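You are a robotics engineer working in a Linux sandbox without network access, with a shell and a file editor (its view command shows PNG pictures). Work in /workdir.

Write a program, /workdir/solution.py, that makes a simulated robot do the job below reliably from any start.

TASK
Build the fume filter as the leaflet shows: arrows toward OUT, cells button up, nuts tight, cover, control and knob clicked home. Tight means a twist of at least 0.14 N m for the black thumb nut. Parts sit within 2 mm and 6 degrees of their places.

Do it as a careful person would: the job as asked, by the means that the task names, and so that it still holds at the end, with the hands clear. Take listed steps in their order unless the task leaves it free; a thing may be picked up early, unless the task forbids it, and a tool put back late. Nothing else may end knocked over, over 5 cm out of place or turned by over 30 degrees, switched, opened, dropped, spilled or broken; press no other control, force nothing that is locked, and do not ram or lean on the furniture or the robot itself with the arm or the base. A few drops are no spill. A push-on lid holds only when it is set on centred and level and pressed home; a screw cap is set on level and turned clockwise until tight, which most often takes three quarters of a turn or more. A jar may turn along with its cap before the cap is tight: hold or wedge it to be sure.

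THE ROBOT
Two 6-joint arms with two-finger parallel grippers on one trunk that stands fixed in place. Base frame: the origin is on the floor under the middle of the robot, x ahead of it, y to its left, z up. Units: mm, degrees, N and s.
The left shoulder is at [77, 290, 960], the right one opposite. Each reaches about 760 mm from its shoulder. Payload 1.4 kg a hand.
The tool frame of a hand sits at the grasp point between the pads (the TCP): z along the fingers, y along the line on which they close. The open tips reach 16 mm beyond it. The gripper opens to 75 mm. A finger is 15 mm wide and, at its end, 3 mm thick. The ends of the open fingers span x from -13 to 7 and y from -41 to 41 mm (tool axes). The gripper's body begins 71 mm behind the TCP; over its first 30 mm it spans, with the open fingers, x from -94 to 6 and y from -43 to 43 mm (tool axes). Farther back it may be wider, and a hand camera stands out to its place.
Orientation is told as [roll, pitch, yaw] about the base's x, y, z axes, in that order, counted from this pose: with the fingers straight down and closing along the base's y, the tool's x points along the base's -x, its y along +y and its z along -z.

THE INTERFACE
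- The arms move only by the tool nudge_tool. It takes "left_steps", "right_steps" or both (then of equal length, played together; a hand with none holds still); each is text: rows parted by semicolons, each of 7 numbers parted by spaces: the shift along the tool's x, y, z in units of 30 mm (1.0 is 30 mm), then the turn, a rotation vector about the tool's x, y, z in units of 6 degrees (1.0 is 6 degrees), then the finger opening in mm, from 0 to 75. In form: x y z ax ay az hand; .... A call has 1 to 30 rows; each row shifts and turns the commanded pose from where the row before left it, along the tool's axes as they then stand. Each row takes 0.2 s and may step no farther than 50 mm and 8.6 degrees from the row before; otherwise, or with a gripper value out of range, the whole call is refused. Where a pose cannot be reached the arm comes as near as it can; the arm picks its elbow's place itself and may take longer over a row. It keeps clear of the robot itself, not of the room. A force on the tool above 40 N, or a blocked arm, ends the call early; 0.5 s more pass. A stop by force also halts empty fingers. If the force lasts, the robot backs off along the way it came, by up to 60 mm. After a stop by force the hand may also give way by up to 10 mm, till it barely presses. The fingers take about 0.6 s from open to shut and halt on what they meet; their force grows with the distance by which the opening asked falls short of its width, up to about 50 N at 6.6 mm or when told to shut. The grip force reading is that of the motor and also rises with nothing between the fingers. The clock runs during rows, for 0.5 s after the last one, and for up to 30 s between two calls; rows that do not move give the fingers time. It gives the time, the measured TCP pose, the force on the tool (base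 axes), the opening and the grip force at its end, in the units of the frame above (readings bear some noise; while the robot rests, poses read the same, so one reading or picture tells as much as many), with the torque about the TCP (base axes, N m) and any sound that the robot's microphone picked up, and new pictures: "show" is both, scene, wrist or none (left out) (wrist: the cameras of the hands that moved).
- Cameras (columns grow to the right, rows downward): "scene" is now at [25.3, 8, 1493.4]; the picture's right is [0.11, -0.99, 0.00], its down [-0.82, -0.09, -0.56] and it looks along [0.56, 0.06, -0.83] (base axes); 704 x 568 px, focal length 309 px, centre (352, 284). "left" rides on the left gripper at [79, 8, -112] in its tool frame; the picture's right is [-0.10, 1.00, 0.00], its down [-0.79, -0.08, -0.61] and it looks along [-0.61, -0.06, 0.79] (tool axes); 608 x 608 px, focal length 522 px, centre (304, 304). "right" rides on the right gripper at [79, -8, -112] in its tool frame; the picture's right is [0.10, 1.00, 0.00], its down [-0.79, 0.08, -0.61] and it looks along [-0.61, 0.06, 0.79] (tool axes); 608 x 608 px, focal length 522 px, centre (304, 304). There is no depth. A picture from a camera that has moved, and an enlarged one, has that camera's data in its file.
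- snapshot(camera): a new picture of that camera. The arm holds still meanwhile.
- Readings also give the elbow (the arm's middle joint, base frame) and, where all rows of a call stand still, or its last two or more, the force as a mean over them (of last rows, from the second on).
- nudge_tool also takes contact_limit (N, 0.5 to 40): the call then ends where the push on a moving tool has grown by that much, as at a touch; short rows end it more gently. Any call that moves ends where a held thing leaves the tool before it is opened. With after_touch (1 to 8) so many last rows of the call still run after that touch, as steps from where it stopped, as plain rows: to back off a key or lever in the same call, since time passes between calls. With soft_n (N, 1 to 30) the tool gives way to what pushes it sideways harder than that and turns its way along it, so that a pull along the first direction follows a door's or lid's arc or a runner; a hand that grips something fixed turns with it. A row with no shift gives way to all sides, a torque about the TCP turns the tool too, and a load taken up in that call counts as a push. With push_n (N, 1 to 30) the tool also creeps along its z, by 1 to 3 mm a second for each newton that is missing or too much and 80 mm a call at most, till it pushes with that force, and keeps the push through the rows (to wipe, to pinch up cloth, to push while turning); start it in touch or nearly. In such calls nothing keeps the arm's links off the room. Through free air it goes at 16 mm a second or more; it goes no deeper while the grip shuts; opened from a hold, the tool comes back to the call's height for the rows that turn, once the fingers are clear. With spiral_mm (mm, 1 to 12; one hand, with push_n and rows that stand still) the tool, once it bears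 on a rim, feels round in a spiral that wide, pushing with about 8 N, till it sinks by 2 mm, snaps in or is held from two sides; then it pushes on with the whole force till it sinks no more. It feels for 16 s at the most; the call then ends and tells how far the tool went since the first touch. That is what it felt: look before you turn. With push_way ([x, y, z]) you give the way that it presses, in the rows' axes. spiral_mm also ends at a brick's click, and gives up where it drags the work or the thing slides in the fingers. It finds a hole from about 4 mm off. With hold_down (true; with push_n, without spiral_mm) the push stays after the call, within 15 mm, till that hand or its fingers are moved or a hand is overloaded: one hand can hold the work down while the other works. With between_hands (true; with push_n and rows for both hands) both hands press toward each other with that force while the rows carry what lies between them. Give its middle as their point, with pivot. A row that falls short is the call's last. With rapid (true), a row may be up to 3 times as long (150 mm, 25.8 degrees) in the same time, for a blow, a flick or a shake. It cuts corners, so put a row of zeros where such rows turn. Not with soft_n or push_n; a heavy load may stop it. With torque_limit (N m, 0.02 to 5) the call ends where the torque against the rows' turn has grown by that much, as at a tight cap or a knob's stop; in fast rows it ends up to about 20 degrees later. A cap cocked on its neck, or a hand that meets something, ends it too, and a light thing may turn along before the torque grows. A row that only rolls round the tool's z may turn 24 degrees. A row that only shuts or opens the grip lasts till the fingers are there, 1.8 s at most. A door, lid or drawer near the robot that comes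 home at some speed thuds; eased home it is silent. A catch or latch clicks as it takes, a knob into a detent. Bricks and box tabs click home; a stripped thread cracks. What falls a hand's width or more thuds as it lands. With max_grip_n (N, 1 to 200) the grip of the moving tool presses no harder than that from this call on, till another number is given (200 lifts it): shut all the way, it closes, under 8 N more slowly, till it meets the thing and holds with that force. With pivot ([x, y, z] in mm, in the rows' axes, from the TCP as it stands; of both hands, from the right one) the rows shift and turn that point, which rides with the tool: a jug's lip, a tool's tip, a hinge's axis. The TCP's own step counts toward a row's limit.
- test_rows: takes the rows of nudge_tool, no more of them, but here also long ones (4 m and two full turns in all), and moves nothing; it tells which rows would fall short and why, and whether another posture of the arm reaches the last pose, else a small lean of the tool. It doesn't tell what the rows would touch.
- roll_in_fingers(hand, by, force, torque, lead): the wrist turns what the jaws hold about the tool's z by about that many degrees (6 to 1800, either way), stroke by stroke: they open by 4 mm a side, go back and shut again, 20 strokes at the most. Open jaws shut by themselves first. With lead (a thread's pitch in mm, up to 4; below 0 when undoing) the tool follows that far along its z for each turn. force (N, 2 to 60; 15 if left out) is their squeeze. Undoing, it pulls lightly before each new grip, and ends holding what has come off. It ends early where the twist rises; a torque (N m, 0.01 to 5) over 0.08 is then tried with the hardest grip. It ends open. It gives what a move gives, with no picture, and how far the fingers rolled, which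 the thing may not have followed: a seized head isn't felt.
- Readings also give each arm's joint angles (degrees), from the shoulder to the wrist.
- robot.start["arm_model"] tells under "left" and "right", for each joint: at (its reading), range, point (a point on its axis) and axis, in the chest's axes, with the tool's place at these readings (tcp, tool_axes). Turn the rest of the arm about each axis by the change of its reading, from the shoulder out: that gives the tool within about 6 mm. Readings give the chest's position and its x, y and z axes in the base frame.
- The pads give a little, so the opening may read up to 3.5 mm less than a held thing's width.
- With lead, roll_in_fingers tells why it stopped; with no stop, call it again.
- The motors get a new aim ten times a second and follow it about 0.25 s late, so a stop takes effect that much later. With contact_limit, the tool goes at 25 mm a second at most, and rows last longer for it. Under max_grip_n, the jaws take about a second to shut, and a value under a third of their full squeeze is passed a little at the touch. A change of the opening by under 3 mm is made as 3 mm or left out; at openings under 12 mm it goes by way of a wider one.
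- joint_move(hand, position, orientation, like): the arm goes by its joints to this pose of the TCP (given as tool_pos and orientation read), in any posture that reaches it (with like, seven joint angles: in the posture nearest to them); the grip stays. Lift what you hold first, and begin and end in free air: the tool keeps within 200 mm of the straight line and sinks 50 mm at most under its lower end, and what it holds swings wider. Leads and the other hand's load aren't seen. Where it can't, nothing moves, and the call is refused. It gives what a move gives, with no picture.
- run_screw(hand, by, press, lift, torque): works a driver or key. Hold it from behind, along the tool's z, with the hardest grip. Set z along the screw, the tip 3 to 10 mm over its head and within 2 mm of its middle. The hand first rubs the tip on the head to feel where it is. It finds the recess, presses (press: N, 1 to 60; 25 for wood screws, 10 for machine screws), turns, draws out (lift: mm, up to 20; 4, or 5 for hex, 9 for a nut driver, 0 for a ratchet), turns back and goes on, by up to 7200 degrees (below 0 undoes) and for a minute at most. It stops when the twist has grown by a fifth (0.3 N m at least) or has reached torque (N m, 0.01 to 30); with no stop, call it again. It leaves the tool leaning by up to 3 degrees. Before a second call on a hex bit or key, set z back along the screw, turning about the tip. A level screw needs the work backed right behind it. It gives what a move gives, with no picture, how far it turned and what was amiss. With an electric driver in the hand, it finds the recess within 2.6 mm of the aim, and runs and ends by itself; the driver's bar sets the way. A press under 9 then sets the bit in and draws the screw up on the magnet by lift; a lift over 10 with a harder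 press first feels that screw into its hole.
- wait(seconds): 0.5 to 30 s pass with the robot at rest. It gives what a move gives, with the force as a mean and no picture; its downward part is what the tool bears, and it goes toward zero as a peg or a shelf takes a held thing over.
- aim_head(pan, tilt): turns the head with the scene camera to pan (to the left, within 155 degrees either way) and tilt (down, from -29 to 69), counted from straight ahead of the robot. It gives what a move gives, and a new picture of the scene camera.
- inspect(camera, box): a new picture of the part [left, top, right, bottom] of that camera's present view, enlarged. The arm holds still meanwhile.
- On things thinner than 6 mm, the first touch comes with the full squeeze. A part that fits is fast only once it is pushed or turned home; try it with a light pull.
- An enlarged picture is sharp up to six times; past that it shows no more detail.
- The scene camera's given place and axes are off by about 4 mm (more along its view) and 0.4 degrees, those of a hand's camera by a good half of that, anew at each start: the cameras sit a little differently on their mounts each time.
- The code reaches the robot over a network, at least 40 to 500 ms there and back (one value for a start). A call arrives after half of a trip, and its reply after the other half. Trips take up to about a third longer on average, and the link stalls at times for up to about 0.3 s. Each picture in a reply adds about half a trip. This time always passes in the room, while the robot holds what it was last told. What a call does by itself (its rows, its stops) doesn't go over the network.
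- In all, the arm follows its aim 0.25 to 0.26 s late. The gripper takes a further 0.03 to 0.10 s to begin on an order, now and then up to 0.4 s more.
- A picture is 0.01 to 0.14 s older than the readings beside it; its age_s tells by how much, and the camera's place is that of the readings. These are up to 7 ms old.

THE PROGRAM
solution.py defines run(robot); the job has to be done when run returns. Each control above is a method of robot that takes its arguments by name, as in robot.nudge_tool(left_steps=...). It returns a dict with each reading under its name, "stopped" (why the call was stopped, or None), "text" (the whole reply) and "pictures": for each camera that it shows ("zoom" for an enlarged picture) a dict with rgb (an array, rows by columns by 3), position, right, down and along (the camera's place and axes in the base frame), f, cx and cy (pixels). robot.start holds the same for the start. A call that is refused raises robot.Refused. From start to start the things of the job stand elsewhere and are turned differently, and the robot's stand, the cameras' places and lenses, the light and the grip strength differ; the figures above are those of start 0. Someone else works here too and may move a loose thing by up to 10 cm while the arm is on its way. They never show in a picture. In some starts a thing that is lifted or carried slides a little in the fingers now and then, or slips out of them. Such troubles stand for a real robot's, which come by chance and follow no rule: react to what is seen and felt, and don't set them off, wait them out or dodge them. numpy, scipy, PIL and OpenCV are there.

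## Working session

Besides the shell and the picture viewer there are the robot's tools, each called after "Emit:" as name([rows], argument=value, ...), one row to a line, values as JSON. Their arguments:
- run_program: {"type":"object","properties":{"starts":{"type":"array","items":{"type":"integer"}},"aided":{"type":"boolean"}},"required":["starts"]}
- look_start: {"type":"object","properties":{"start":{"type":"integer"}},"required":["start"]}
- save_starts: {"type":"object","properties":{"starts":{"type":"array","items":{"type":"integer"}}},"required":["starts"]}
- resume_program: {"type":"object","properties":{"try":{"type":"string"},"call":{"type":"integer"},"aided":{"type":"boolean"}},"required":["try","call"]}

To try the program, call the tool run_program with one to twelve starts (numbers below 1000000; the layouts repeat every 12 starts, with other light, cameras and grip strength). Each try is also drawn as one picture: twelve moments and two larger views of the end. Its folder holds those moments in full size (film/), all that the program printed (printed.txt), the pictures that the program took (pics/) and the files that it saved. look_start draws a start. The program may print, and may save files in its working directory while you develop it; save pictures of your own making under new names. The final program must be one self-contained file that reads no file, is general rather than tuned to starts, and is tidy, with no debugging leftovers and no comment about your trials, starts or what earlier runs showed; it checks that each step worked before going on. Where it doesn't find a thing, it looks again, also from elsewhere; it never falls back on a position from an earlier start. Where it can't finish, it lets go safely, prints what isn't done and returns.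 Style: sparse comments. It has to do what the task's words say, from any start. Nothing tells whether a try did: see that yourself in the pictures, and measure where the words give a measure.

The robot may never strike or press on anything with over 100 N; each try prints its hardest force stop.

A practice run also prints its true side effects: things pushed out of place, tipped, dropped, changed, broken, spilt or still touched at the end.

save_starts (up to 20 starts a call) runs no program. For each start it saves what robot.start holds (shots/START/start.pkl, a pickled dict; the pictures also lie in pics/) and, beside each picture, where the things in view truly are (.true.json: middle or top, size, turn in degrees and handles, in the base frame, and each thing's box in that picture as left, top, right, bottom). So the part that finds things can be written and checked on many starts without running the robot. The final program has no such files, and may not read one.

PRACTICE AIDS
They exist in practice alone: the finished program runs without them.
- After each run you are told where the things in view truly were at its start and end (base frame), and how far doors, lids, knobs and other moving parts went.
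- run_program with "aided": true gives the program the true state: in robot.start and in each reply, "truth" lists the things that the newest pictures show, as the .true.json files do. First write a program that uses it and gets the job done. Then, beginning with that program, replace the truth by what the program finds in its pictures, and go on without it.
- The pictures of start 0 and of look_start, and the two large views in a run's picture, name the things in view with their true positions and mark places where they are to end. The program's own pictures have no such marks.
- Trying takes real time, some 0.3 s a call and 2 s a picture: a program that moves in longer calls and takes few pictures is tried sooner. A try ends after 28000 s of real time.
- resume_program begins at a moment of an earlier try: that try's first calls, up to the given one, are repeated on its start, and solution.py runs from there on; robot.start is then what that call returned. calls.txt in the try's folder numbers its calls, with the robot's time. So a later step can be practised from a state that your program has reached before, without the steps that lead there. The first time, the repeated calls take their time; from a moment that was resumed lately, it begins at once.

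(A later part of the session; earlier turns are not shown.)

```bash
cd /workdir && cat src/e_arm.py src/f_bench.py
```

```text
# ---------------------------------------------------------------- the arms

DOWN = np.diag([-1.0, 1.0, -1.0, 1.0])
TOOL = DOWN @ shift(44, 0, 166.3)
LIMITS = np.array([[-70, -30, 30, -80, 12, -112], [95, 100, 150, 84, 168, 112]])
TIP = 16
SAG, PLAY = np.array([0, 0.35, -0.2, 0.1, 0, 0]), np.array([0.4, 1.4, 0.65, 0.65, 0.7, 0.6])
# joint zeros, tool mount, stand, sag of the joints that bear weight, and what holds only near the last look
ERRORS = np.r_[[1.5] * 6, [2.0] * 3, [0.5] * 3, [6.0] * 3, [0.5] * 3, [1.5] * 4, [1.2] * 3, [0.3] * 3]


def finger_shape(s):
    cuts = ((TIP, -6, 3), (-13, -28, 7.5), (-34, -52, 16), (-44, -66, 20), (-65, -66, 20))
    return Shape([Solid([(x, s * y, z) for z, back, t in piece for x in (back, 7) for y in (0, t)], step=3)
                  for piece in (cuts[:2], cuts[1:])])


def finger_outline(s):
    inner = [(4.5, 0, 15), (-4.9, 0, 15), (-11.5, 0, 8.2), (-20.4, 0, -2.8), (-27, 0, -13.8)]
    outer = [(6.5, s * y, z) for y, z in ((2, 15.2), (3.4, 8.2), (5.3, -2.8), (7.2, -12.8), (14.3, -29.8))]
    shape = finger_shape(s)
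    shape.solids = []
    shape.edges = np.vstack([stroke(a, b, -UP, -UP, step=1.5) for line in (inner, outer)
                             for a, b in zip(line, line[1:])])
    return shape


FINGERS = [finger_shape(s) for s in (1, -1)]
PALM = Shape([block(101, 116, -85, -65, -43.5, step=6), block(68, 68, -200, -85, -44, step=6)])
CAMERA = Shape([block(44, 44, -32, -1, step=5)])


def links(sign, q):
    T, out = shift(60, 300 * sign, 960), []
    for step, axis, a in (((0, 0, 0), 2, -sign * q[0]), ((20, 0, 0), 1, q[1]), ((0, 0, 264), 1, q[2] - 90),
                          ((245, 0, 60), 1, q[3] - 90), ((0, 0, -74), 0, sign * (q[4] - 90)),
                          ((0, 0, 0), 2, sign * q[5])):
        T = T @ shift(*step) @ turn(axis, a)
        out.append(T)
    return out


def forward(sign, q):
    return links(sign, q)[-1] @ TOOL


def backward(sign, T):
    """Joint angles for a tool pose, with the elbow stretched where it is out of reach."""
    W = T @ inv(TOOL)
    w = W[:3, 3] - (60, 300 * sign, 960)
    swing = bearing(w)
    M = turn(2, -swing) @ W
    pitch = np.arctan2(M[0, 2], M[2, 2])
    x, z = np.hypot(*w[:2]) - 20 + 74 * np.sin(pitch), w[2] + 74 * np.cos(pitch)
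    fore = np.hypot(245, 60)
    bend = np.arccos(np.clip((x * x + z * z - 264 ** 2 - fore ** 2) / (2 * 264 * fore), -1, 1))
    shoulder = np.arctan2(x, z) - np.arctan2(fore * np.sin(bend), 264 + fore * np.cos(bend))
    elbow = bend + np.arctan2(60, 245)
    return np.array([-sign * swing * DEG, shoulder, elbow, pitch + np.pi - shoulder - elbow,
                     np.pi / 2 - sign * np.arcsin(np.clip(M[1, 2], -1, 1)),
                     sign * np.arctan2(M[1, 0], M[1, 1])]) / DEG


def jacobian(sign, q, point):
    """Shift of the point (mm) and turn (degrees) for a degree of each joint."""
    frames = links(sign, q)
    axes = np.array([s * T[:3, k] for T, k, s in zip(frames, (2, 1, 1, 1, 0, 2), (-sign, 1, 1, 1, sign, sign))])
    return np.r_[DEG * np.cross(axes, point - np.array([T[:3, 3] for T in frames])).T, axes.T]


def within(q, margin=0):
    return ((q > LIMITS[0] + margin) & (q < LIMITS[1] - margin)).all()


class Arm:
    """Poses given to an arm are true ones: it learns how its readings err and how its joints lag."""

    def __init__(self, robot, side):
        self.robot, self.side, self.sign = robot, side, 1 if side == 'left' else -1
        self.hand = Node(np.eye(4), None, PALM, 2)
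        self.fingers = [Node(np.eye(4), self.hand, shape, 1) for shape in FINGERS]
        self.error, self.doubt, self.last_look = np.zeros(len(ERRORS)), np.diag(ERRORS ** 2), np.zeros(6)
        self.landings = [(np.zeros(6), np.zeros(6))] * 4
        self.load, self.force, self.sounds, self.parked = None, 200, '', False
        self.read(robot.start)
        self.aim, self.opening = self.reading, min(self.gap, 75)
        self.mount = inv(self.reading) @ camera_frame(robot.start['pictures'][side])
        self.camera = Node(self.mount, self.hand, CAMERA)

    # what the readings mean

    def read(self, reply):
        self.reply, self.gap = reply, reply[self.side + '_opening']
        R = Rotation.from_euler('xyz', reply[self.side + '_orientation'], degrees=True).as_matrix()
        self.stand_at(frame(R, reply[self.side + '_tool_pos']) @ DOWN)
        for s, finger in zip((1, -1), self.fingers):
            finger.T = shift(0, s * self.gap / 2, 0)

    def stand_at(self, reading):
        self.reading, self.q = reading, backward(self.sign, reading)
        self.hand.T = self.pose(self.q)

    def nearness(self, q):
        return np.exp(-(norm(q - self.last_look) / 40) ** 2)

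    def error_map(self, q, near):
        T = forward(self.sign, q)
        J = jacobian(self.sign, q, T[:3, 3])
        stand = np.eye(6)
        stand[:3, 3:] = DEG * np.cross(np.eye(3), T[:3, 3] - (450, 0, 800)).T
        weight = -jacobian(self.sign, q, apply(T, (-30, 0, -110)))[2] / (DEG * np.array([1, 400, 250, 100, 100, 1]))
        return np.c_[J, np.kron(np.eye(2), T[:3, :3]), stand, (J * weight)[:, 1:5], near * np.eye(6)]

    def misreading(self, q):
        return self.error_map(q, self.nearness(q)) @ self.error

    def pose(self, q):
        return moved(forward(self.sign, q), self.misreading(q))

    def joints(self, T, rounds=2):
        q = backward(self.sign, T)
        for _ in range(rounds):
            q = backward(self.sign, moved(T, -self.misreading(q)))
        return q

    def expect(self):
        """The covariance of the hand's pose before a look from here."""
        keep = np.r_[np.ones(len(ERRORS) - 6), [0.97 * self.nearness(self.q)] * 6]
        self.error, self.last_look = self.error * keep, self.q
        self.doubt = self.doubt * np.outer(keep, keep) + np.diag((1 - keep ** 2) * ERRORS ** 2)
        self.hand.T = self.pose(self.q)
        H = self.error_map(self.q, 1)
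        return H @ self.doubt @ H.T

    def learn(self, covariance):
        """Takes the hand's pose as a look has just measured it."""
        H = self.error_map(self.q, 1)
        S = H @ self.doubt @ H.T
        gain = self.doubt @ H.T @ np.linalg.inv(S)
        self.error = self.error + gain @ (offset(self.reading, self.hand.T) - H @ self.error)
        self.doubt = self.doubt - gain @ (S - covariance) @ gain.T

    def view(self, around=None, width=0):
        """A picture of the hand camera; enlarged, if a point and a width in mm are given."""
        if around is None:
            picture = self.robot.snapshot(camera=self.side)['pictures'][self.side]
            self.wide = View(picture, self.camera)
        else:
            u, depth = self.wide.project(around)
            half = np.clip(width / 2 * self.wide.f / depth, 55, 300)
            u = np.clip(u, half, self.wide.size - half)
            picture = self.robot.inspect(camera=self.side, box=np.r_[u - half, u + half].tolist())['pictures']['zoom']
        self.stand_at(camera_frame(picture) @ inv(self.mount))
        return self.wide if around is None else View(picture, self.camera)

    def wake(self):
        """Brings the command into line with the readings, and measures how the camera sits on the hand."""
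        place, way = self.reply[self.side + '_tool_pos'], self.reply[self.side + '_orientation']
        self.robot.joint_move(hand=self.side, position=place, orientation=way)
        self.grip(75)
        picture = self.call('nudge_tool', show='wrist', **{self.side + '_steps': '0 0 0 0 0 0 75'})['pictures'][self.side]
        self.mount = self.camera.T = told = inv(self.reading) @ camera_frame(picture)
        view = View(picture, self.camera)
        edges = [Node(f.T, self.hand, finger_outline(s)) for s, f in zip((1, -1), self.fingers)]
        samples = [view.normals(e, view.contour(e, [])) for e in edges]
        miss, _ = view.best_shift(np.vstack([s[1] for s in samples]), np.vstack([s[2] for s in samples]), 28)
        self.camera.T = told @ shift(*(-miss * 140 / view.f), 0)
        fit([view], edges, {self.camera: [2] * 3 + [0.2] * 3}, [], (1.5, 1.5, 1, 0.7, 0.5, 0.4), {self.camera: told})

    # the hand's room

    def body(self, T=None, opening=None):
        """The hand's pieces; at another pose and opening, if given."""
        if T is None:
            return self.fingers + [self.hand]
        return [Node(T @ shift(0, s * opening / 2, 0), shape=f) for s, f in zip((1, -1), FINGERS)] + [
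            Node(T, shape=PALM), Node(T @ self.camera.T, shape=CAMERA)]

    def lowest(self, T):
        pieces = self.body(T, self.gap) + ([Node(T @ self.load.T, shape=self.load.shape)] if self.load else [])
        return min(apply(n.T, n.shape.corners)[:, 2].min() for n in pieces)

    def leaning(self, T, elbow=34):
        """Joint angles for T, with the hand leant outward as far as the reach demands."""
        q = self.joints(T)
        T = moved(T, -self.misreading(q))
        axis = np.r_[0, 0, 0, -links(self.sign, q)[0][:3, 1]]
        low, high = 0, 45
        while (q[2] < elbow or q[3] > LIMITS[1, 3] or low) and high - low > 0.02:
            q = backward(self.sign, moved(T, axis * (lean := (low + high) / 2)))
            low, high = (lean, high) if q[2] < elbow or q[3] > LIMITS[1, 3] else (max(low, 1e-6), lean)
        return q

    # moving

    def call(self, name, **arguments):
        reply = getattr(self.robot, name)(**arguments)
        self.read(reply)
        self.sounds += str(reply.get('sound', ''))
        if reply['stopped'] or name != 'nudge_tool' or {'push_n', 'soft_n'} & set(arguments):
            self.aim = self.reading
        return reply

    def send(self, aims, **options):
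        """Plays commanded poses as rows. Tells whether all of them ran."""
        rows, last = [], self.aim
        for T in aims:
            x = offset(last, T)
            n = int(max(norm(x[:3]) / 45, norm(x[3:]) / 8)) + 1
            for k in range(n):
                A = moved(last, x * k / n)[:3, :3]
                rows.append((moved(last, x * (k + 1) / n), np.r_[x[:3] @ A / 30, x[3:] @ A / 6] / n))
            last = T
        for i in range(0, len(rows), 30):
            text = '; '.join(' '.join(f'{v:.5f}' for v in (*row, self.opening)) for _, row in rows[i:i + 30])
            self.aim = rows[i:i + 30][-1][0]
            if self.call('nudge_tool', **{self.side + '_steps': text}, **options)['stopped']:
                return False
        return True

    def lag(self, q, way):
        """Where the joints come to rest beside their command, after moving that way."""
        weights = np.array([np.exp(-(norm(q - at) / 25) ** 2) + 0.04 for at, _ in self.landings])
        return SAG - way * PLAY + weights @ np.array([miss for _, miss in self.landings]) / weights.sum()

    def leads(self, start, path, way, pace=5):
        """Commands that take the joints from start along the path; they jump the play where a joint turns back."""
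        aims = []
        for q in path:
            step = q - start
            if (turned := np.sign(step) * (abs(step) > 0.06)).tolist() != way.tolist():
                way = turned
                aims.append(start - self.lag(start, way))
            n = int(abs(step).max() / pace) + 1
            aims += [start + step * (k + 1) / n - self.lag(q, way) for k in range(n)]
            start = q
        return aims

    def follow(self, aims, **options):
        return self.send([forward(self.sign, q) for q in aims + aims[-1:] * 2], **options)

    def glide(self, path, pace=5, **options):
        return self.follow(self.leads(self.q, path, np.full(6, np.nan), pace), **options)

    def line(self, T, pace=8, **options):
        start, elbow = self.hand.T, min(self.q[2] - 0.5, self.joints(T)[2] - 0.5, 34)
        x = offset(start, T)
        n = int(max(norm(x[:3]) / pace, norm(x[3:]) / 4)) + 1
        return self.glide([self.leaning(moved(start, x * (k + 1) / n), max(elbow, 26)) for k in range(n)], **options)

    def rise(self, h):
        return self.line(raised(self.hand.T, h), 12)

    def travel(self, T, floor):
        """Goes over to T with nothing of the hand or its load lower than floor on the way."""
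        def aloft(A):
            return raised(A, max(floor - self.lowest(A), 0))

        if (h := floor - self.lowest(self.hand.T)) > 4:
            self.rise(h)
        start, end = self.q, self.leaning(aloft(T))
        n = int(abs(end - start).max() / 14) + 1
        self.glide([self.leaning(aloft(self.pose(start + (end - start) * (k + 1) / n))) for k in range(n)], 7)

    def come_down(self, T, drop, clear=True):
        """Comes straight down on T. Each joint first takes up its play, so that it lands the same each time."""
        n = int(np.ceil(drop / 8))
        elbow = np.clip(self.joints(T)[2] - 3, 26, 34)
        path = np.array([self.leaning(raised(T, drop * k / n), elbow) for k in range(n, -1, -1)])
        way = np.array([-1, 1, 1 if path[-1, 2] > path[-2, 2] else -1, -1, -1, -1])
        start = path[0] - 2 * way
        aims = self.leads(self.q, [start], np.zeros(6)) + [q - self.lag(path[-1], way) for q in (start, *path)]
        if self.follow(aims) and clear:
            self.landings.append((self.q, np.clip(self.q - aims[-1] - SAG + way * PLAY, -1.5, 1.5)))

    def grip(self, opening, force=None):
        self.opening = float(np.clip(opening, 0, 75))
        self.force = force or self.force
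        self.send([self.aim], max_grip_n=self.force)
        self.send([self.aim] * 2)

    def park(self, floor):
        self.travel(shift(250, 80 + 420 * self.sign, 960) @ turn(2, 10 + 20 * self.sign) @ DOWN, floor)
        self.parked = True

# ---------------------------------------------------------------- knowing the bench

KIT = (BASE, HOOD, COVER, PLEATED, DUST, CARBON, CARBON, KNOB, CELL, CELL, RING, RING, CONTROL, FAN,
       GRILLE, GRILLE, NUT, NUT)
GRID = np.dstack(np.meshgrid(np.arange(200, 900, 5.0), np.arange(-620, 620, 5.0), indexing='ij'))
SEATED, HELD = (0.4, 0.4, 0.3, 0.4, 0.4, 0.6), (2, 0.3, 2, 0.7, 3, 0.7)


class Changed(Exception):
    """Things are not where they were thought to be."""


class Failed(Exception):
    pass


class Bench:
    """Keeps track of where every part is."""

    def __init__(self, robot):
        self.robot = robot
        self.arms = [Arm(robot, side) for side in ('left', 'right')]
        self.parts, self.base, self.room = [], None, None
        self.level = robot.start['chest position'][2] - 220

    @property
    def floor(self):
        return self.level + 100

    def loose(self, kind=None):
        return [p for p in self.parts if p.parent is None and p is not self.base and kind in (None, p.kind)]

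    def overview(self):
        """The bench as the head sees it, joined from two enlarged pictures."""
        whole = self.robot.snapshot(camera='scene')['pictures']['scene']
        view = View(whole, Node(camera_frame(whole)))
        (_, bottom), (_, top), (middle, _) = view.project(np.array(
            [(240, 0, self.level), (820, 0, self.level + 50), (450, 30, self.level)]))[0]
        width = (bottom - top) * view.size[0] / view.size[1]
        a, b = (self.robot.inspect(camera='scene', box=[float(v) for v in (left, top, left + width, bottom)])
                ['pictures']['zoom'] for left in (middle - width, middle))
        return View({**a, 'rgb': np.hstack([a['rgb'], b['rgb']])}, Node(camera_frame(a)))

    def survey(self):
        for arm in self.arms:
            arm.park(self.floor)
        if self.base is None:
            self.robot.aim_head(pan=0, tilt=54)
        view = self.overview()
        hands = [n for arm in self.arms for n in arm.body() + [arm.camera]]
        finder = Finder(view, self.level, hands)
        if self.base is None:
            self.base = finder.find(BASE, [], False)
            if self.base is None:
                raise Failed('the base is not to be seen')
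            fit([view], [self.base], {self.base: (15, 15, 15, 0.05, 0.05, 2)}, hands, (1.5, 1, 1, 0.7, 0.7, 0.5))
            finder.level = self.level = self.base.T[2, 3]
            self.parts = [self.base]
        self.recheck(finder)
        self.search(finder)
        if self.room is None:
            self.map_table(finder)
        dbg.survey(self, view)  #D

    def recheck(self, finder):
        """Forgets the loose parts that are gone from their places."""
        for part in self.loose():
            trial = Part(part.kind, part.T)
            others = [p for p in self.parts if p is not part]
            fit([finder.view], [trial], {trial: (3, 3, 0.05, 0.1, 0.1, 3)}, others + finder.arms, (2, 1.5, 1, 0.7))
            if finder.merit(trial, finder.paint(part.kind.colour), others) < 0.55:
                self.parts.remove(part)
            elif norm(offset(part.T, trial.T)) > 4:
                part.T = trial.T

    def missing(self):
        kinds = list(KIT)
        for part in self.parts:
            kinds.remove(part.kind)
        return kinds

    def search(self, finder):
        for toppled in (False, True):
            for kind in self.missing():
                if part := finder.find(kind, self.parts, toppled):
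                    self.parts.append(part)

    def map_table(self, finder):
        """For each point of the grid, how far it is from the table's edge and from things that are not parts."""
        u, _ = finder.view.project(np.dstack([GRID, np.full(GRID.shape[:2], self.level)]))
        top = (finder.table > 0.5) | (swell(covered(finder.view, self.parts), 6) > 0)
        top = cv2.remap(top.astype(np.uint8), u.astype(np.float32), None, cv2.INTER_NEAREST)
        self.room = 5 * cv2.distanceTransform(cv2.medianBlur(top, 3), cv2.DIST_L2, 5)

    def room_at(self, P):
        i, j = np.clip((P[..., :2] - GRID[0, 0]) / 5 + 0.5, 0, np.array(self.room.shape) - 1).astype(int).T
        return self.room[i, j]

    # looking with a hand

    def align(self, view, arm, seen, others, reach, rolls):
        """Turns the hand's pose about its camera till the parts lie roughly on their pictures."""
        C, back, trials = arm.camera.world, inv(arm.camera.T), []
        edges = [(p, view.contour(p, others)) for p in seen]
        for roll in rolls:
            arm.hand.T = C @ turn(2, roll) @ back
            u, n = (np.vstack([view.normals(p, E)[k] for p, E in edges]) for k in (1, 2))
            some = slice(None, None, len(u) // 400 + 1)
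            miss, score = view.best_shift(u[some], n[some], reach)
            miss = miss / view.f / DEG
            trials.append((score, C @ turn(2, roll) @ turn(0, miss[1]) @ turn(1, -miss[0]) @ back))
        arm.hand.T = max(trials, key=lambda t: t[0])[1]

    def freedom(self, part, arm):
        if part is arm.load:
            return HELD
        return SEATED if part.parent else (2.5, 2.5, 0.05, 0.05, 0.05, 2.5)

    def look(self, arm, target, around=None):
        """Measures the hand, its load and the parts in view against each other."""
        view = arm.view()
        doubt = arm.expect()
        others = self.parts + arm.body()
        seen = [p for p in self.parts if len(view.contour(p, others)) > 10 or p is target]
        prior = {n: n.T for n in seen + [arm.hand]} | {p: p.seat for p in seen if p.parent is self.base}
        unsure = bool(np.trace(doubt[3:, 3:]) > 1.5)
        self.align(view, arm, [p for p in seen if p is not arm.load], others,
                   *((72, (-4, -2, 0, 2, 4)) if unsure else (36, (-2, 0, 2))))
        free = {arm.hand: doubt} | {p: self.freedom(p, arm) for p in seen}
        C = fit([view], seen, free, others, (4, 3, 3) * unsure + (2.5, 2, 1.5, 1, 0.7, 0.5), prior)
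        support = {p: view.support(p, others) for p in seen}
        dbg.look(self, arm, [view], seen, others, support, prior)  #D
        if support[target][0] < 0.35:
            for node, T in prior.items():
                node.T = T
            raise Changed(f'the {target.kind.name} is not where it was')
        arm.learn(C[arm.hand])
        if around is not None:
            view = arm.view(around, 100)
            prior = {n: n.T for n in seen + [arm.hand]}  #D
            C = fit([view], seen, C, others, (0.6, 0.4, 0.3))
            dbg.look(self, arm, [view], seen, others, {target: view.support(target, others)}, prior)  #D
            arm.learn(C[arm.hand])
```

```bash
cd /workdir && cat src/g_plan.py src/h_job.py dev/dbg.py dev/x1.py dev/build.py
```

```text
# ---------------------------------------------------------------- choosing grips and places

LEANS = (0, 10, 20, 30, 36, 41, 45, 49, 53)


class Grasp:
    """T is the hand's pose in the part's frame."""

    def __init__(self, T, width, cost):
        self.T, self.width, self.cost = T, width, cost


def grasps(part):
    """The ways to take a part from above as it lies."""
    kind, axes = part.kind, np.eye(3)
    k = abs(part.world[2, :3]).argmax()
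    up = axes[k] * np.sign(part.world[2, k])
    spins = kind is BASE or kind.is_round and k == 2
    middle, half = kind.handle
    ways = [turn(2, a)[:3, 0] for a in range(0, 360, 15)] if spins else [s * a for a in axes for s in (1, -1)]
    bite = kind.bite if k == 2 or kind in PANELS and k == 1 else min(2 * half[k] - 1.5, half[k] + 6, 16)
    for across in (w for w in ways if abs(w @ up) < 0.5):
        along = np.cross(up, across)
        width, length = (2 * half[0], 0) if spins else (2 * abs(across) @ half, abs(along) @ half)
        slides = (0, 0.5, -0.5, 1, -1) if length > 16 else (0,)
        for lean, sign, slide in itertools.product(LEANS, (1, -1), slides) if width < 62 else ():
            if lean or sign > 0:
                R = frame(np.c_[along, across, -up]) @ turn(1, sign * lean)
                low = (apply(R, [(-6, 0, TIP), (7, 0, TIP)]) @ up).min()
                side = slide * (length - 7) - apply(R, (0, 0, TIP - 5)) @ along
                R[:3, 3] = middle + along * side + up * (half[k] - bite - low)
                yield Grasp(R, width, lean / 12 + abs(slide) + 2 * (k == 2 and width > 40))


def gap(a, b, within=25.0):
    """About how far two placed shapes are apart."""
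    T = inv(b.world) @ a.world
    if norm(apply(T, a.shape.mid) - b.shape.mid) > a.shape.radius + b.shape.radius + within:
        return within
    return min(b.shape.distance(apply(T, a.shape.edges[::2, :3]), within).min(),
               a.shape.distance(apply(inv(T), b.shape.edges[::2, :3]), within).min())


def strain(arm, T, lift=40):
    """The cost of a hand's pose that is come down on from lift above; None if it is out of reach."""
    if T[2, 2] > -0.57 or not within(arm.joints(T, 0), -6):
        return None
    q, above = arm.joints(T), arm.joints(raised(T, lift))
    if not (within(q) and within(above)):
        return None
    return (q[5] / 70) ** 2 + ((q[4] - 90) / 35) ** 2 + (max(0, 65 - above[2]) / 16) ** 2 + max(0, above[3] - 76) / 5


class Planner(Bench):
    def clearance(self, arm, T, opening, parts, within=12.0):
        """The least room round the hand at T. The palm and the camera are given 8 mm more than the fingers."""
        least = within
        for piece, spare in zip(arm.body(T, opening), (0, 0, 8, 8)):
            for part in parts:
                least = min(least, gap(piece, part, within + spare) - spare)
            if spare:
                least = min(least, apply(piece.T, piece.shape.corners)[:, 2].min() - self.level - spare)
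        return least

    def take_cost(self, arm, part, T, grasp):
        """What it costs to take or leave the part at T with this grasp, and the opening to do it with."""
        hand = T @ grasp.T
        cost = strain(arm, hand)
        if cost is None or self.clearance(arm, hand, grasp.width + 12, [Node(T, shape=part.shape)]) < 1:
            return None
        others = [p for p in self.parts if p is not part]
        options = [(min(self.clearance(arm, hand, opening, others), (opening - grasp.width) / 2 + 2), opening)
                   for opening in {min(grasp.width + spare, 75) for spare in (9, 18)}]
        room, opening = max(options)
        return (cost + 14 / room - 1.2, opening) if room > 2.5 else None

    def seat_cost(self, arm, part, step, grasp):
        """The cheapest of the part's right poses on the base for this grasp: cost, seat, height of letting go."""
        others = [p for p in self.parts if p is not part]
        spins = range(0, 360, 15) if part.kind.is_round else (0,)
        options = []
        for seat in (step.seat @ turn(2, a) @ twin for a in spins for twin in part.kind.twins):
            hand = self.base.world @ seat @ grasp.T
            if hand[2, 2] < -np.cos(step.lean * DEG) and (cost := strain(arm, hand, step.entry + 30)) is not None:
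                options.append((cost, seat, hand))
        best = None
        for cost, seat, hand in sorted(options, key=lambda o: o[0]):
            if best and cost >= best[0]:
                break
            for lift in np.arange(0, step.drop + 0.1, 1.5):
                room = self.clearance(arm, raised(hand, lift), grasp.width + 6, others, 8)
                if room > 1.4:
                    total = cost + 6 / room - 0.75 * (lift == 0) - 3 * (lift > 0)
                    best = min(best or (np.inf,), (max(total, cost), seat, lift), key=lambda o: o[0])
                    break
        return best

    def takes(self, part, T):
        """Arms and grasps that reach the part at T, cheapest first by what is quickly told."""
        stand_in = Part(part.kind, T)
        options = [(g.cost + cost, arm, g) for g in grasps(stand_in) for arm in self.arms
                   if (cost := strain(arm, T @ g.T)) is not None]
        return sorted(options, key=lambda o: o[0])

    def direct(self, part, T, step):
        """The best way to bring the part from T to its seat in one grip, or None."""
        best = None
        for rough, arm, grasp in self.takes(part, T):
            if best and rough >= best.cost - 0.5:
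                break
            if (take := self.take_cost(arm, part, T, grasp)) and (put := self.seat_cost(arm, part, step, grasp)):
                cost = grasp.cost + take[0] + put[0]
                if best is None or cost < best.cost:
                    best = SimpleNamespace(cost=cost, arm=arm, grasp=grasp, opening=take[1], seat=put[1], lift=put[2])
        return best

    def spots(self, part, avoid=()):
        """Free places on the table near the robot, the best first."""
        P = GRID[::3, ::3].reshape(-1, 2)
        P = np.c_[P, np.full(len(P), self.level + 5)]
        radius = norm(part.kind.size[:2]) / 2
        room = self.room_at(P) - 25
        for other in [p for p in self.parts if p is not part] + list(avoid):
            room = np.minimum(room, other.shape.distance(apply(inv(other.world), P), 150.0))
        room -= radius
        far = np.hypot(P[:, 0] - 60, abs(P[:, 1]) - 300)
        cost = norm(P - part.world[:3, 3], axis=1) / 150 + abs(far - 380) / 60 - np.minimum(room, 45) / 12
        chosen = []
        for k in np.argsort(cost):
            if room[k] > 12 and -370 < P[k, 1] < 480 and all(norm(P[k] - c) > 60 for c in chosen):
                chosen.append(P[k])
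        return chosen[:10]

    def detour(self, part, step, avoid=()):
        """The best way to set the part down elsewhere: so that it can be seated from there, if a step is given."""
        places = [(0.3 * k, resting(part.kind, turn(2, yaw) @ part.world, x, y, self.level))
                  for k, (x, y, _) in enumerate(self.spots(part, avoid)) for yaw in range(0, 360, 30)]
        onward, best, tried = {}, None, 0
        for rough, arm, grasp in self.takes(part, part.world):
            if best and (rough >= best.cost - 2 or tried > 5):
                break
            if not (take := self.take_cost(arm, part, part.world, grasp)):
                continue
            tried += 1
            options = [(grasp.cost + take[0] + rank + cost, k) for k, (rank, T) in enumerate(places)
                       if (cost := strain(arm, T @ grasp.T)) is not None]
            for cost, k in sorted(options)[:25]:
                if best and cost >= best.cost - 2:
                    break
                T = places[k][1]
                if put := self.take_cost(arm, part, T, grasp):
                    if step and k not in onward:
                        onward[k] = getattr(self.direct(part, T, step), 'cost', np.inf)
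                    cost += onward.get(k, 2)
                    if cost < (best.cost if best else np.inf):
                        best = SimpleNamespace(cost=cost, arm=arm, grasp=grasp, opening=take[1], T=T, release=put[1])
        return best

    def obstacles(self, part):
        """The fewest loose parts that keep a hand from this one, and the room which that hand needs."""
        fixed = [p for p in self.parts if p not in self.loose() and p is not part]
        options = []
        for rough, arm, grasp in self.takes(part, part.world)[:40]:
            hand = part.world @ grasp.T
            if self.clearance(arm, hand, grasp.width + 12, fixed) > 3:
                found = [p for p in self.loose() if p is not part
                         and self.clearance(arm, hand, grasp.width + 12, [p]) < 5]
                if found:
                    options.append((rough + 4 * len(found), found, arm.body(hand, grasp.width + 12)))
        return min(options, key=lambda o: o[0])[1:] if options else ([], [])
# ---------------------------------------------------------------- handling

def astray(A, B, point, slack):
    """How far a point that rides with the hand at A is to the side of its place at B, in shares of the slack
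    along and across the fingers' pads."""
    d, across = apply(A, point) - apply(B, point), B[:3, 1]
    return np.hypot(d @ np.cross(UP, across) / slack[0], d @ across / slack[1])


class Handler(Planner):
    def hover(self, arm, T):
        """Goes to the nearest free place behind T, from where the camera looks at it."""
        arm.travel(T @ shift(0, 0, max(self.floor - arm.lowest(T), 0) / T[2, 2]), self.floor)

    def settle(self, arm, goal, point, slack, tries=5):
        """Comes down on goal from free air, again and again till the point lands within the slack."""
        for k in range(tries):
            drop = max(self.floor - arm.lowest(goal), 24)
            if k or norm(arm.hand.T[:2, 3] - goal[:2, 3]) > 15:
                arm.travel(goal, self.floor)
            arm.come_down(goal, drop)
            dbg.say('  settle', apply(arm.hand.T, point) - apply(goal, point), astray(arm.hand.T, goal, point, slack), arm.q - arm.joints(goal), arm.q.round(0))  #D
            if astray(arm.hand.T, goal, point, slack) < 1 + 0.15 * k:
                return True
        return False

    def take(self, part, plan):
        arm, grasp = plan.arm, plan.grasp
        for other in self.arms:
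            if other is not arm and not other.parked:
                other.park(self.floor)
        arm.opening, arm.parked = min(plan.opening, 75), False
        for _ in range(3):
            before = arm.joints(part.world @ grasp.T)
            self.hover(arm, part.world @ grasp.T)
            self.look(arm, part)
            if abs(arm.joints(part.world @ grasp.T) - before).max() < 1.5:
                break
        goal = part.world @ grasp.T
        clear = apply(part.world, part.shape.corners)[:, 2].max() + 4 - arm.lowest(goal)
        self.settle(arm, raised(goal, clear), (0, 0, TIP), (2 if part.kind.is_round else 3.5, 1.8))
        arm.line(goal)
        dbg.say(' take', part.kind.name, offset(goal, arm.hand.T))  #D
        arm.grip(0, part.kind.squeeze)
        dbg.say(' gap', arm.gap, grasp.width, arm.reply[arm.side + '_gripper_force'])  #D
        if not grasp.width - 4.5 < arm.gap < grasp.width + 2.5:
            arm.grip(plan.opening)
            raise Changed(f'the {part.kind.name} was not gripped')
        part.attach(arm.hand)
        arm.load = part
        part.T[1, 3] = inv(grasp.T)[1, 3]

    def let_go(self, arm, opening, parent=None):
        part, arm.load = arm.load, None
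        part.attach(parent)
        arm.grip(opening)
        return part

    def relocate(self, part, plan):
        arm = plan.arm
        self.take(part, plan)
        self.hover(arm, plan.T @ inv(part.T))
        self.look(arm, part)
        goal = plan.T @ inv(part.T)
        self.settle(arm, raised(goal, 8), (0, 0, TIP), (6, 6))
        arm.line(raised(goal, -2), 5)
        self.let_go(arm, plan.release)
        part.T = resting(part.kind, plan.T, *part.T[:2, 3], self.level)
        self.hover(arm, arm.hand.T)
        self.look(arm, part)

    def unblock(self, part, avoid=(), depth=0):
        """Moves one of the parts that keep the hands from this one."""
        found, room = self.obstacles(part)
        if not found or depth > 2:
            raise Failed(f'the {part.kind.name} cannot be reached')
        self.move_aside(found, list(avoid) + room, depth + 1)

    def move_aside(self, parts, avoid, depth=0):
        plans = [(plan, p) for p in parts if (plan := self.detour(p, None, avoid))]
        if not plans:
            return self.unblock(parts[0], avoid, depth)
        plan, part = min(plans, key=lambda o: o[0].cost)
        dbg.say('aside', part.kind.name, part.T[:3, 3], plan.T[:3, 3], plan.arm.side)  #D
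        self.relocate(part, plan)

    # the base

    def site(self):
        for x in range(330, 430, 5):
            T = shift(x, -45, self.level) @ turn(2, -135)
            if self.room_at(apply(T, rect(150, 126, 0, r=6))).min() >= 5:
                break
        return T

    def track(self, site):
        x = offset(self.base.T, site)
        return [moved(self.base.T, x * np.repeat([t, t * t], 3)) for t in np.linspace(0, 1, 11)]

    def bring_base(self):
        site = self.site()
        way = [Node(T, shape=PLINTH) for T in self.track(site)]
        while blockers := [p for p in self.loose() if min(gap(p, n) for n in way[2:]) < 10 or gap(p, way[-1]) < 20]:
            self.move_aside(blockers, way)
        best = None
        for rough, arm, grasp in self.takes(self.base, self.base.T):
            costs = [strain(arm, n.T @ grasp.T) for n in way[::2]]
            if None not in costs and (take := self.take_cost(arm, self.base, self.base.T, grasp)):
                cost = grasp.cost + take[0] + max(costs)
                if best is None or cost < best.cost:
                    best = SimpleNamespace(cost=cost, arm=arm, grasp=grasp, opening=take[1])
        if best is None:
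            raise Failed('the base cannot be reached')
        arm = best.arm
        dbg.say('drag', arm.side, best.cost, site[:3, 3])  #D
        self.take(self.base, best)
        arm.glide([arm.joints(T @ inv(self.base.T)) for T in self.track_world(site)])
        self.let_go(arm, best.opening)
        self.base.T = resting(BASE, turn(2, bearing(self.base.T[:3, 0])), *self.base.T[:2, 3], self.level)
        self.hover(arm, arm.hand.T)
        self.look(arm, self.base)

    def track_world(self, site):
        x = offset(self.base.world, site)
        return [moved(self.base.world, x * np.repeat([t, t * t], 3)) for t in np.linspace(0, 1, 16)]

    # seating

    def line_up(self, arm, part, step, seat):
        def goal(lift):
            return raised(self.base.world @ seat, lift) @ inv(part.T)

        def foot():
            return apply(part.T, inv(seat)[:3, :3] @ (0, 0, -part.kind.size[2] / 2))

        slack = (1.4, 0.7) if part.kind in PANELS else (0.8, 0.8)
        self.hover(arm, goal(0))
        self.look(arm, part)
        for k in range(4):
            self.settle(arm, goal(step.entry + 4), foot(), slack)
            self.look(arm, part, apply(arm.hand.T, foot()))
            miss = offset(raised(self.base.world @ seat, step.entry + 4), part.world)
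            dbg.say(' lined', miss, apply(arm.hand.T, foot()) - apply(goal(step.entry + 4), foot()), 'in hand', part.T[:3, 3])  #D
            if astray(arm.hand.T, goal(step.entry + 4), foot(), slack) < 1.2 + 0.2 * k and norm(miss[3:]) < 2:
                break
            arm.travel(goal(0), self.floor)
        return goal

    def fetch(self, step):
        for _ in range(6):
            plans = [(plan, p) for p in self.loose(step.kind) if (plan := self.direct(p, p.T, step))]
            if plans:
                plan, part = min(plans, key=lambda o: o[0].cost)
                dbg.say('fetch', part.kind.name, part.T[:3, 3], plan.arm.side, plan.cost, plan.lift)  #D
                self.take(part, plan)
                return part, plan
            plans = [(plan, p) for p in self.loose(step.kind) if (plan := self.detour(p, step))]
            if not plans:
                self.unblock(self.loose(step.kind)[0])
                continue
            plan, part = min(plans, key=lambda o: o[0].cost)
            dbg.say('stage', part.kind.name, part.T[:3, 3], plan.T[:3, 3], plan.arm.side)  #D
            self.relocate(part, plan)

    def set_in(self, step):
        part, plan = self.fetch(step)
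        arm = plan.arm
        goal = self.line_up(arm, part, step, plan.seat)
        arm.line(goal(plan.lift))
        dbg.say(' down', offset(goal(plan.lift), arm.hand.T), arm.reply[arm.side + '_wrist_force'], arm.sounds)  #D
        self.let_go(arm, plan.grasp.width + 6, self.base)
        part.seat = part.T = plan.seat
        self.hover(arm, arm.hand.T)
        self.look(arm, self.base)
        dbg.seat(self, part)  #D

    def begin(self):
        for arm in self.arms:
            arm.wake()
        self.survey()

import pickle, time, traceback, os
np.set_printoptions(precision=1, suppress=True, linewidth=200)
NAMES={'filter base':BASE,'filter grille':GRILLE,'dust filter':DUST,'pleated filter':PLEATED,'carbon cartridge':CARBON,'filter fan':FAN,'filter hood':HOOD,'damper ring':RING,'battery cell':CELL,'black thumb nut':NUT,'cell cover':COVER,'speed control':CONTROL,'speed knob':KNOB}
class Rec:
    def __init__(s, robot):
        s.robot = robot; s.start = robot.start; s.Refused = robot.Refused; s.n = 0; s.last = robot.start; s.truth = robot.start.get('truth'); s.calls = []
    def __getattr__(s, name):
        f = getattr(s.robot, name)
        def call(**kw):
            r = f(**kw); s.n += 1
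            if 'time_s' in r: s.last = r
            if r.get('truth'): s.truth = r['truth']
            s.calls.append((name, kw, {k: v for k, v in r.items() if k not in ('pictures',)}))
            extra = [l for l in r['text'].split('\n') if not l.startswith(('left_', 'right_', 'time_s', 'chest', 'head pan', 'left joints', 'right joints'))]
            if extra and name not in ('snapshot', 'inspect', 'aim_head'): dbg.say('   >', name, ' | '.join(extra)[:400])
            return r
        return call
class dbg:
    f = None; robot = None; k = 0; t0 = time.time(); base = 0
    @classmethod
    def say(c, *a):
        if c.f is None: c.f = open('log.txt', 'w')
        print('%4d %5.0f' % (c.robot.n + c.base, c.robot.last['time_s']) if c.robot else '', *[('%.2f' % v if isinstance(v, float) else v) for v in a], file=c.f, flush=True)
    @staticmethod
    def overlay(v, nodes, others):
        im = (255 * (v.rgb / 255.) ** .7).astype(np.uint8)
        for nd in nodes:
            E = v.contour(nd, others)
            if not len(E): continue
            _, u, n, _ = v.normals(nd, E)
            for a, b in zip(u, n):
                t = np.array([b[1], -b[0]]) * 1.2
                cv2.line(im, tuple(((a - t) * 16).astype(int).tolist()), tuple(((a + t) * 16).astype(int).tolist()), (255, 255, 0), 1, cv2.LINE_AA, 4)
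        return im
    @classmethod
    def save(c, name, im):
        cv2.imwrite('%s_%04d.jpg' % (name, c.robot.n + c.base), im[:, :, ::-1], [1, 88])
    @classmethod
    def survey(c, B, v):
        c.save('s', c.overlay(v, B.parts, B.parts)); c.say('survey level', B.level, 'missing', [k.name for k in B.missing()], 'real %.0f' % (time.time() - c.t0))
    @classmethod
    def look(c, B, arm, views, seen, others, support, prior):
        c.save('l', np.hstack([c.overlay(v, seen, others) for v in views]))
        c.say('  look', arm.side[0], offset(prior[arm.hand], arm.hand.T), ' '.join('%s:%.2f%s' % (p.kind.name[:4], s[0], '' if norm(offset(prior[p], p.T)) < 2 else offset(prior[p], p.T)) for p, s in support.items()))
    @classmethod
    def seat(c, B, part):
        msg = ''
        T = c.robot.truth or []
        b = [t for t in T if t['name'] == 'filter base']
        if b:
            W = shift(*b[0]['centre'][:2], 740) @ turn(2, b[0]['yaw']); m = [t for t in T if NAMES.get(t['name']) is part.kind]
            if m:
                t = min(m, key=lambda t: norm(apply(inv(W), t['centre']) - part.seat[:3, 3]))
                msg = ('true', apply(inv(W), t['centre']), 'yaw', t['yaw'] - b[0]['yaw'], 'tilt', t['tilt'], t['foot_top_z'])
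        c.say('SEAT', part.kind.name, part.seat[:3, 3], offset(part.seat, part.T), *msg, 'real %.0f' % (time.time() - c.t0))
    @classmethod
    def state(c, B):
        ref = lambda p: None if p.parent is None else 'base' if p.parent is B.base else [a.hand for a in B.arms].index(p.parent)
        skip = ('robot', 'hand', 'fingers', 'camera', 'load', 'wide', 'reply')
        return dict(parts=[(p.kind.name, ref(p), {k: v for k, v in vars(p).items() if k not in ('kind', 'parent', 'shape')}) for p in B.parts],
                    arms=[({k: v for k, v in vars(a).items() if k not in skip}, a.camera.T, a.hand.T, [f.T for f in a.fingers]) for a in B.arms],
                    rest={k: v for k, v in vars(B).items() if k not in ('robot', 'arms', 'parts', 'base')})
    @classmethod
    def mark(c, B, tag=''):
        pickle.dump(c.state(B), open('m_%04d.pkl' % (c.robot.n + c.base), 'wb')); c.say('MARK', tag)
    @classmethod
    def restore(c, B, path):
        S = pickle.load(open(path, 'rb')); kinds = {k.name: k for k in KIT}; B.parts = []; c.base = int(path[-8:-4])
        for name, ref, v in S['parts']:
            p = Part(kinds[name], None); vars(p).update(v); B.parts.append(p)
            if p.kind is BASE: B.base = p
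        for p, (_, ref, _) in zip(B.parts, S['parts']):
            p.parent = None if ref is None else B.base if ref == 'base' else B.arms[ref].hand
            if ref in (0, 1): B.arms[ref].load = p
        for a, (v, C, H, F) in zip(B.arms, S['arms']):
            vars(a).update(v); a.camera.T = C; a.hand.T = H
            for f, T in zip(a.fingers, F): f.T = T
        vars(B).update(S['rest'])
def run(robot):
    dbg.robot = robot = Rec(robot)
    if 'arm_model' not in robot.start:
        robot.start = {**pickle.load(open('/workdir/shots/0/start.pkl', 'rb')), **{k: v for k, v in robot.start.items() if k != 'pictures'}}
    try: go(robot)
    except Exception: dbg.say(traceback.format_exc()); print(traceback.format_exc()[-300:])
    finally: pickle.dump(robot.calls, open('calls.pkl', 'wb'))
def go(robot):
    B=Handler(robot); B.begin(); dbg.mark(B)
    B.bring_base(); dbg.mark(B)
    for st in STEPS[:9]:
        B.set_in(st); dbg.mark(B)
import sys,glob
src=''.join(open(f).read().rstrip('\n')+'\n\n\n' for f in sorted(glob.glob('/workdir/src/*.py')))
if len(sys.argv)>1: src=src.replace('def run(robot)','def real_run(robot)')+open('/workdir/dev/dbg.py').read()+open(sys.argv[1]).read()
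else: src=''.join(l for l in src.splitlines(True) if not l.rstrip().endswith('#D')).rstrip('\n')+'\n'
open('/workdir/solution.py','w').write(src)
```

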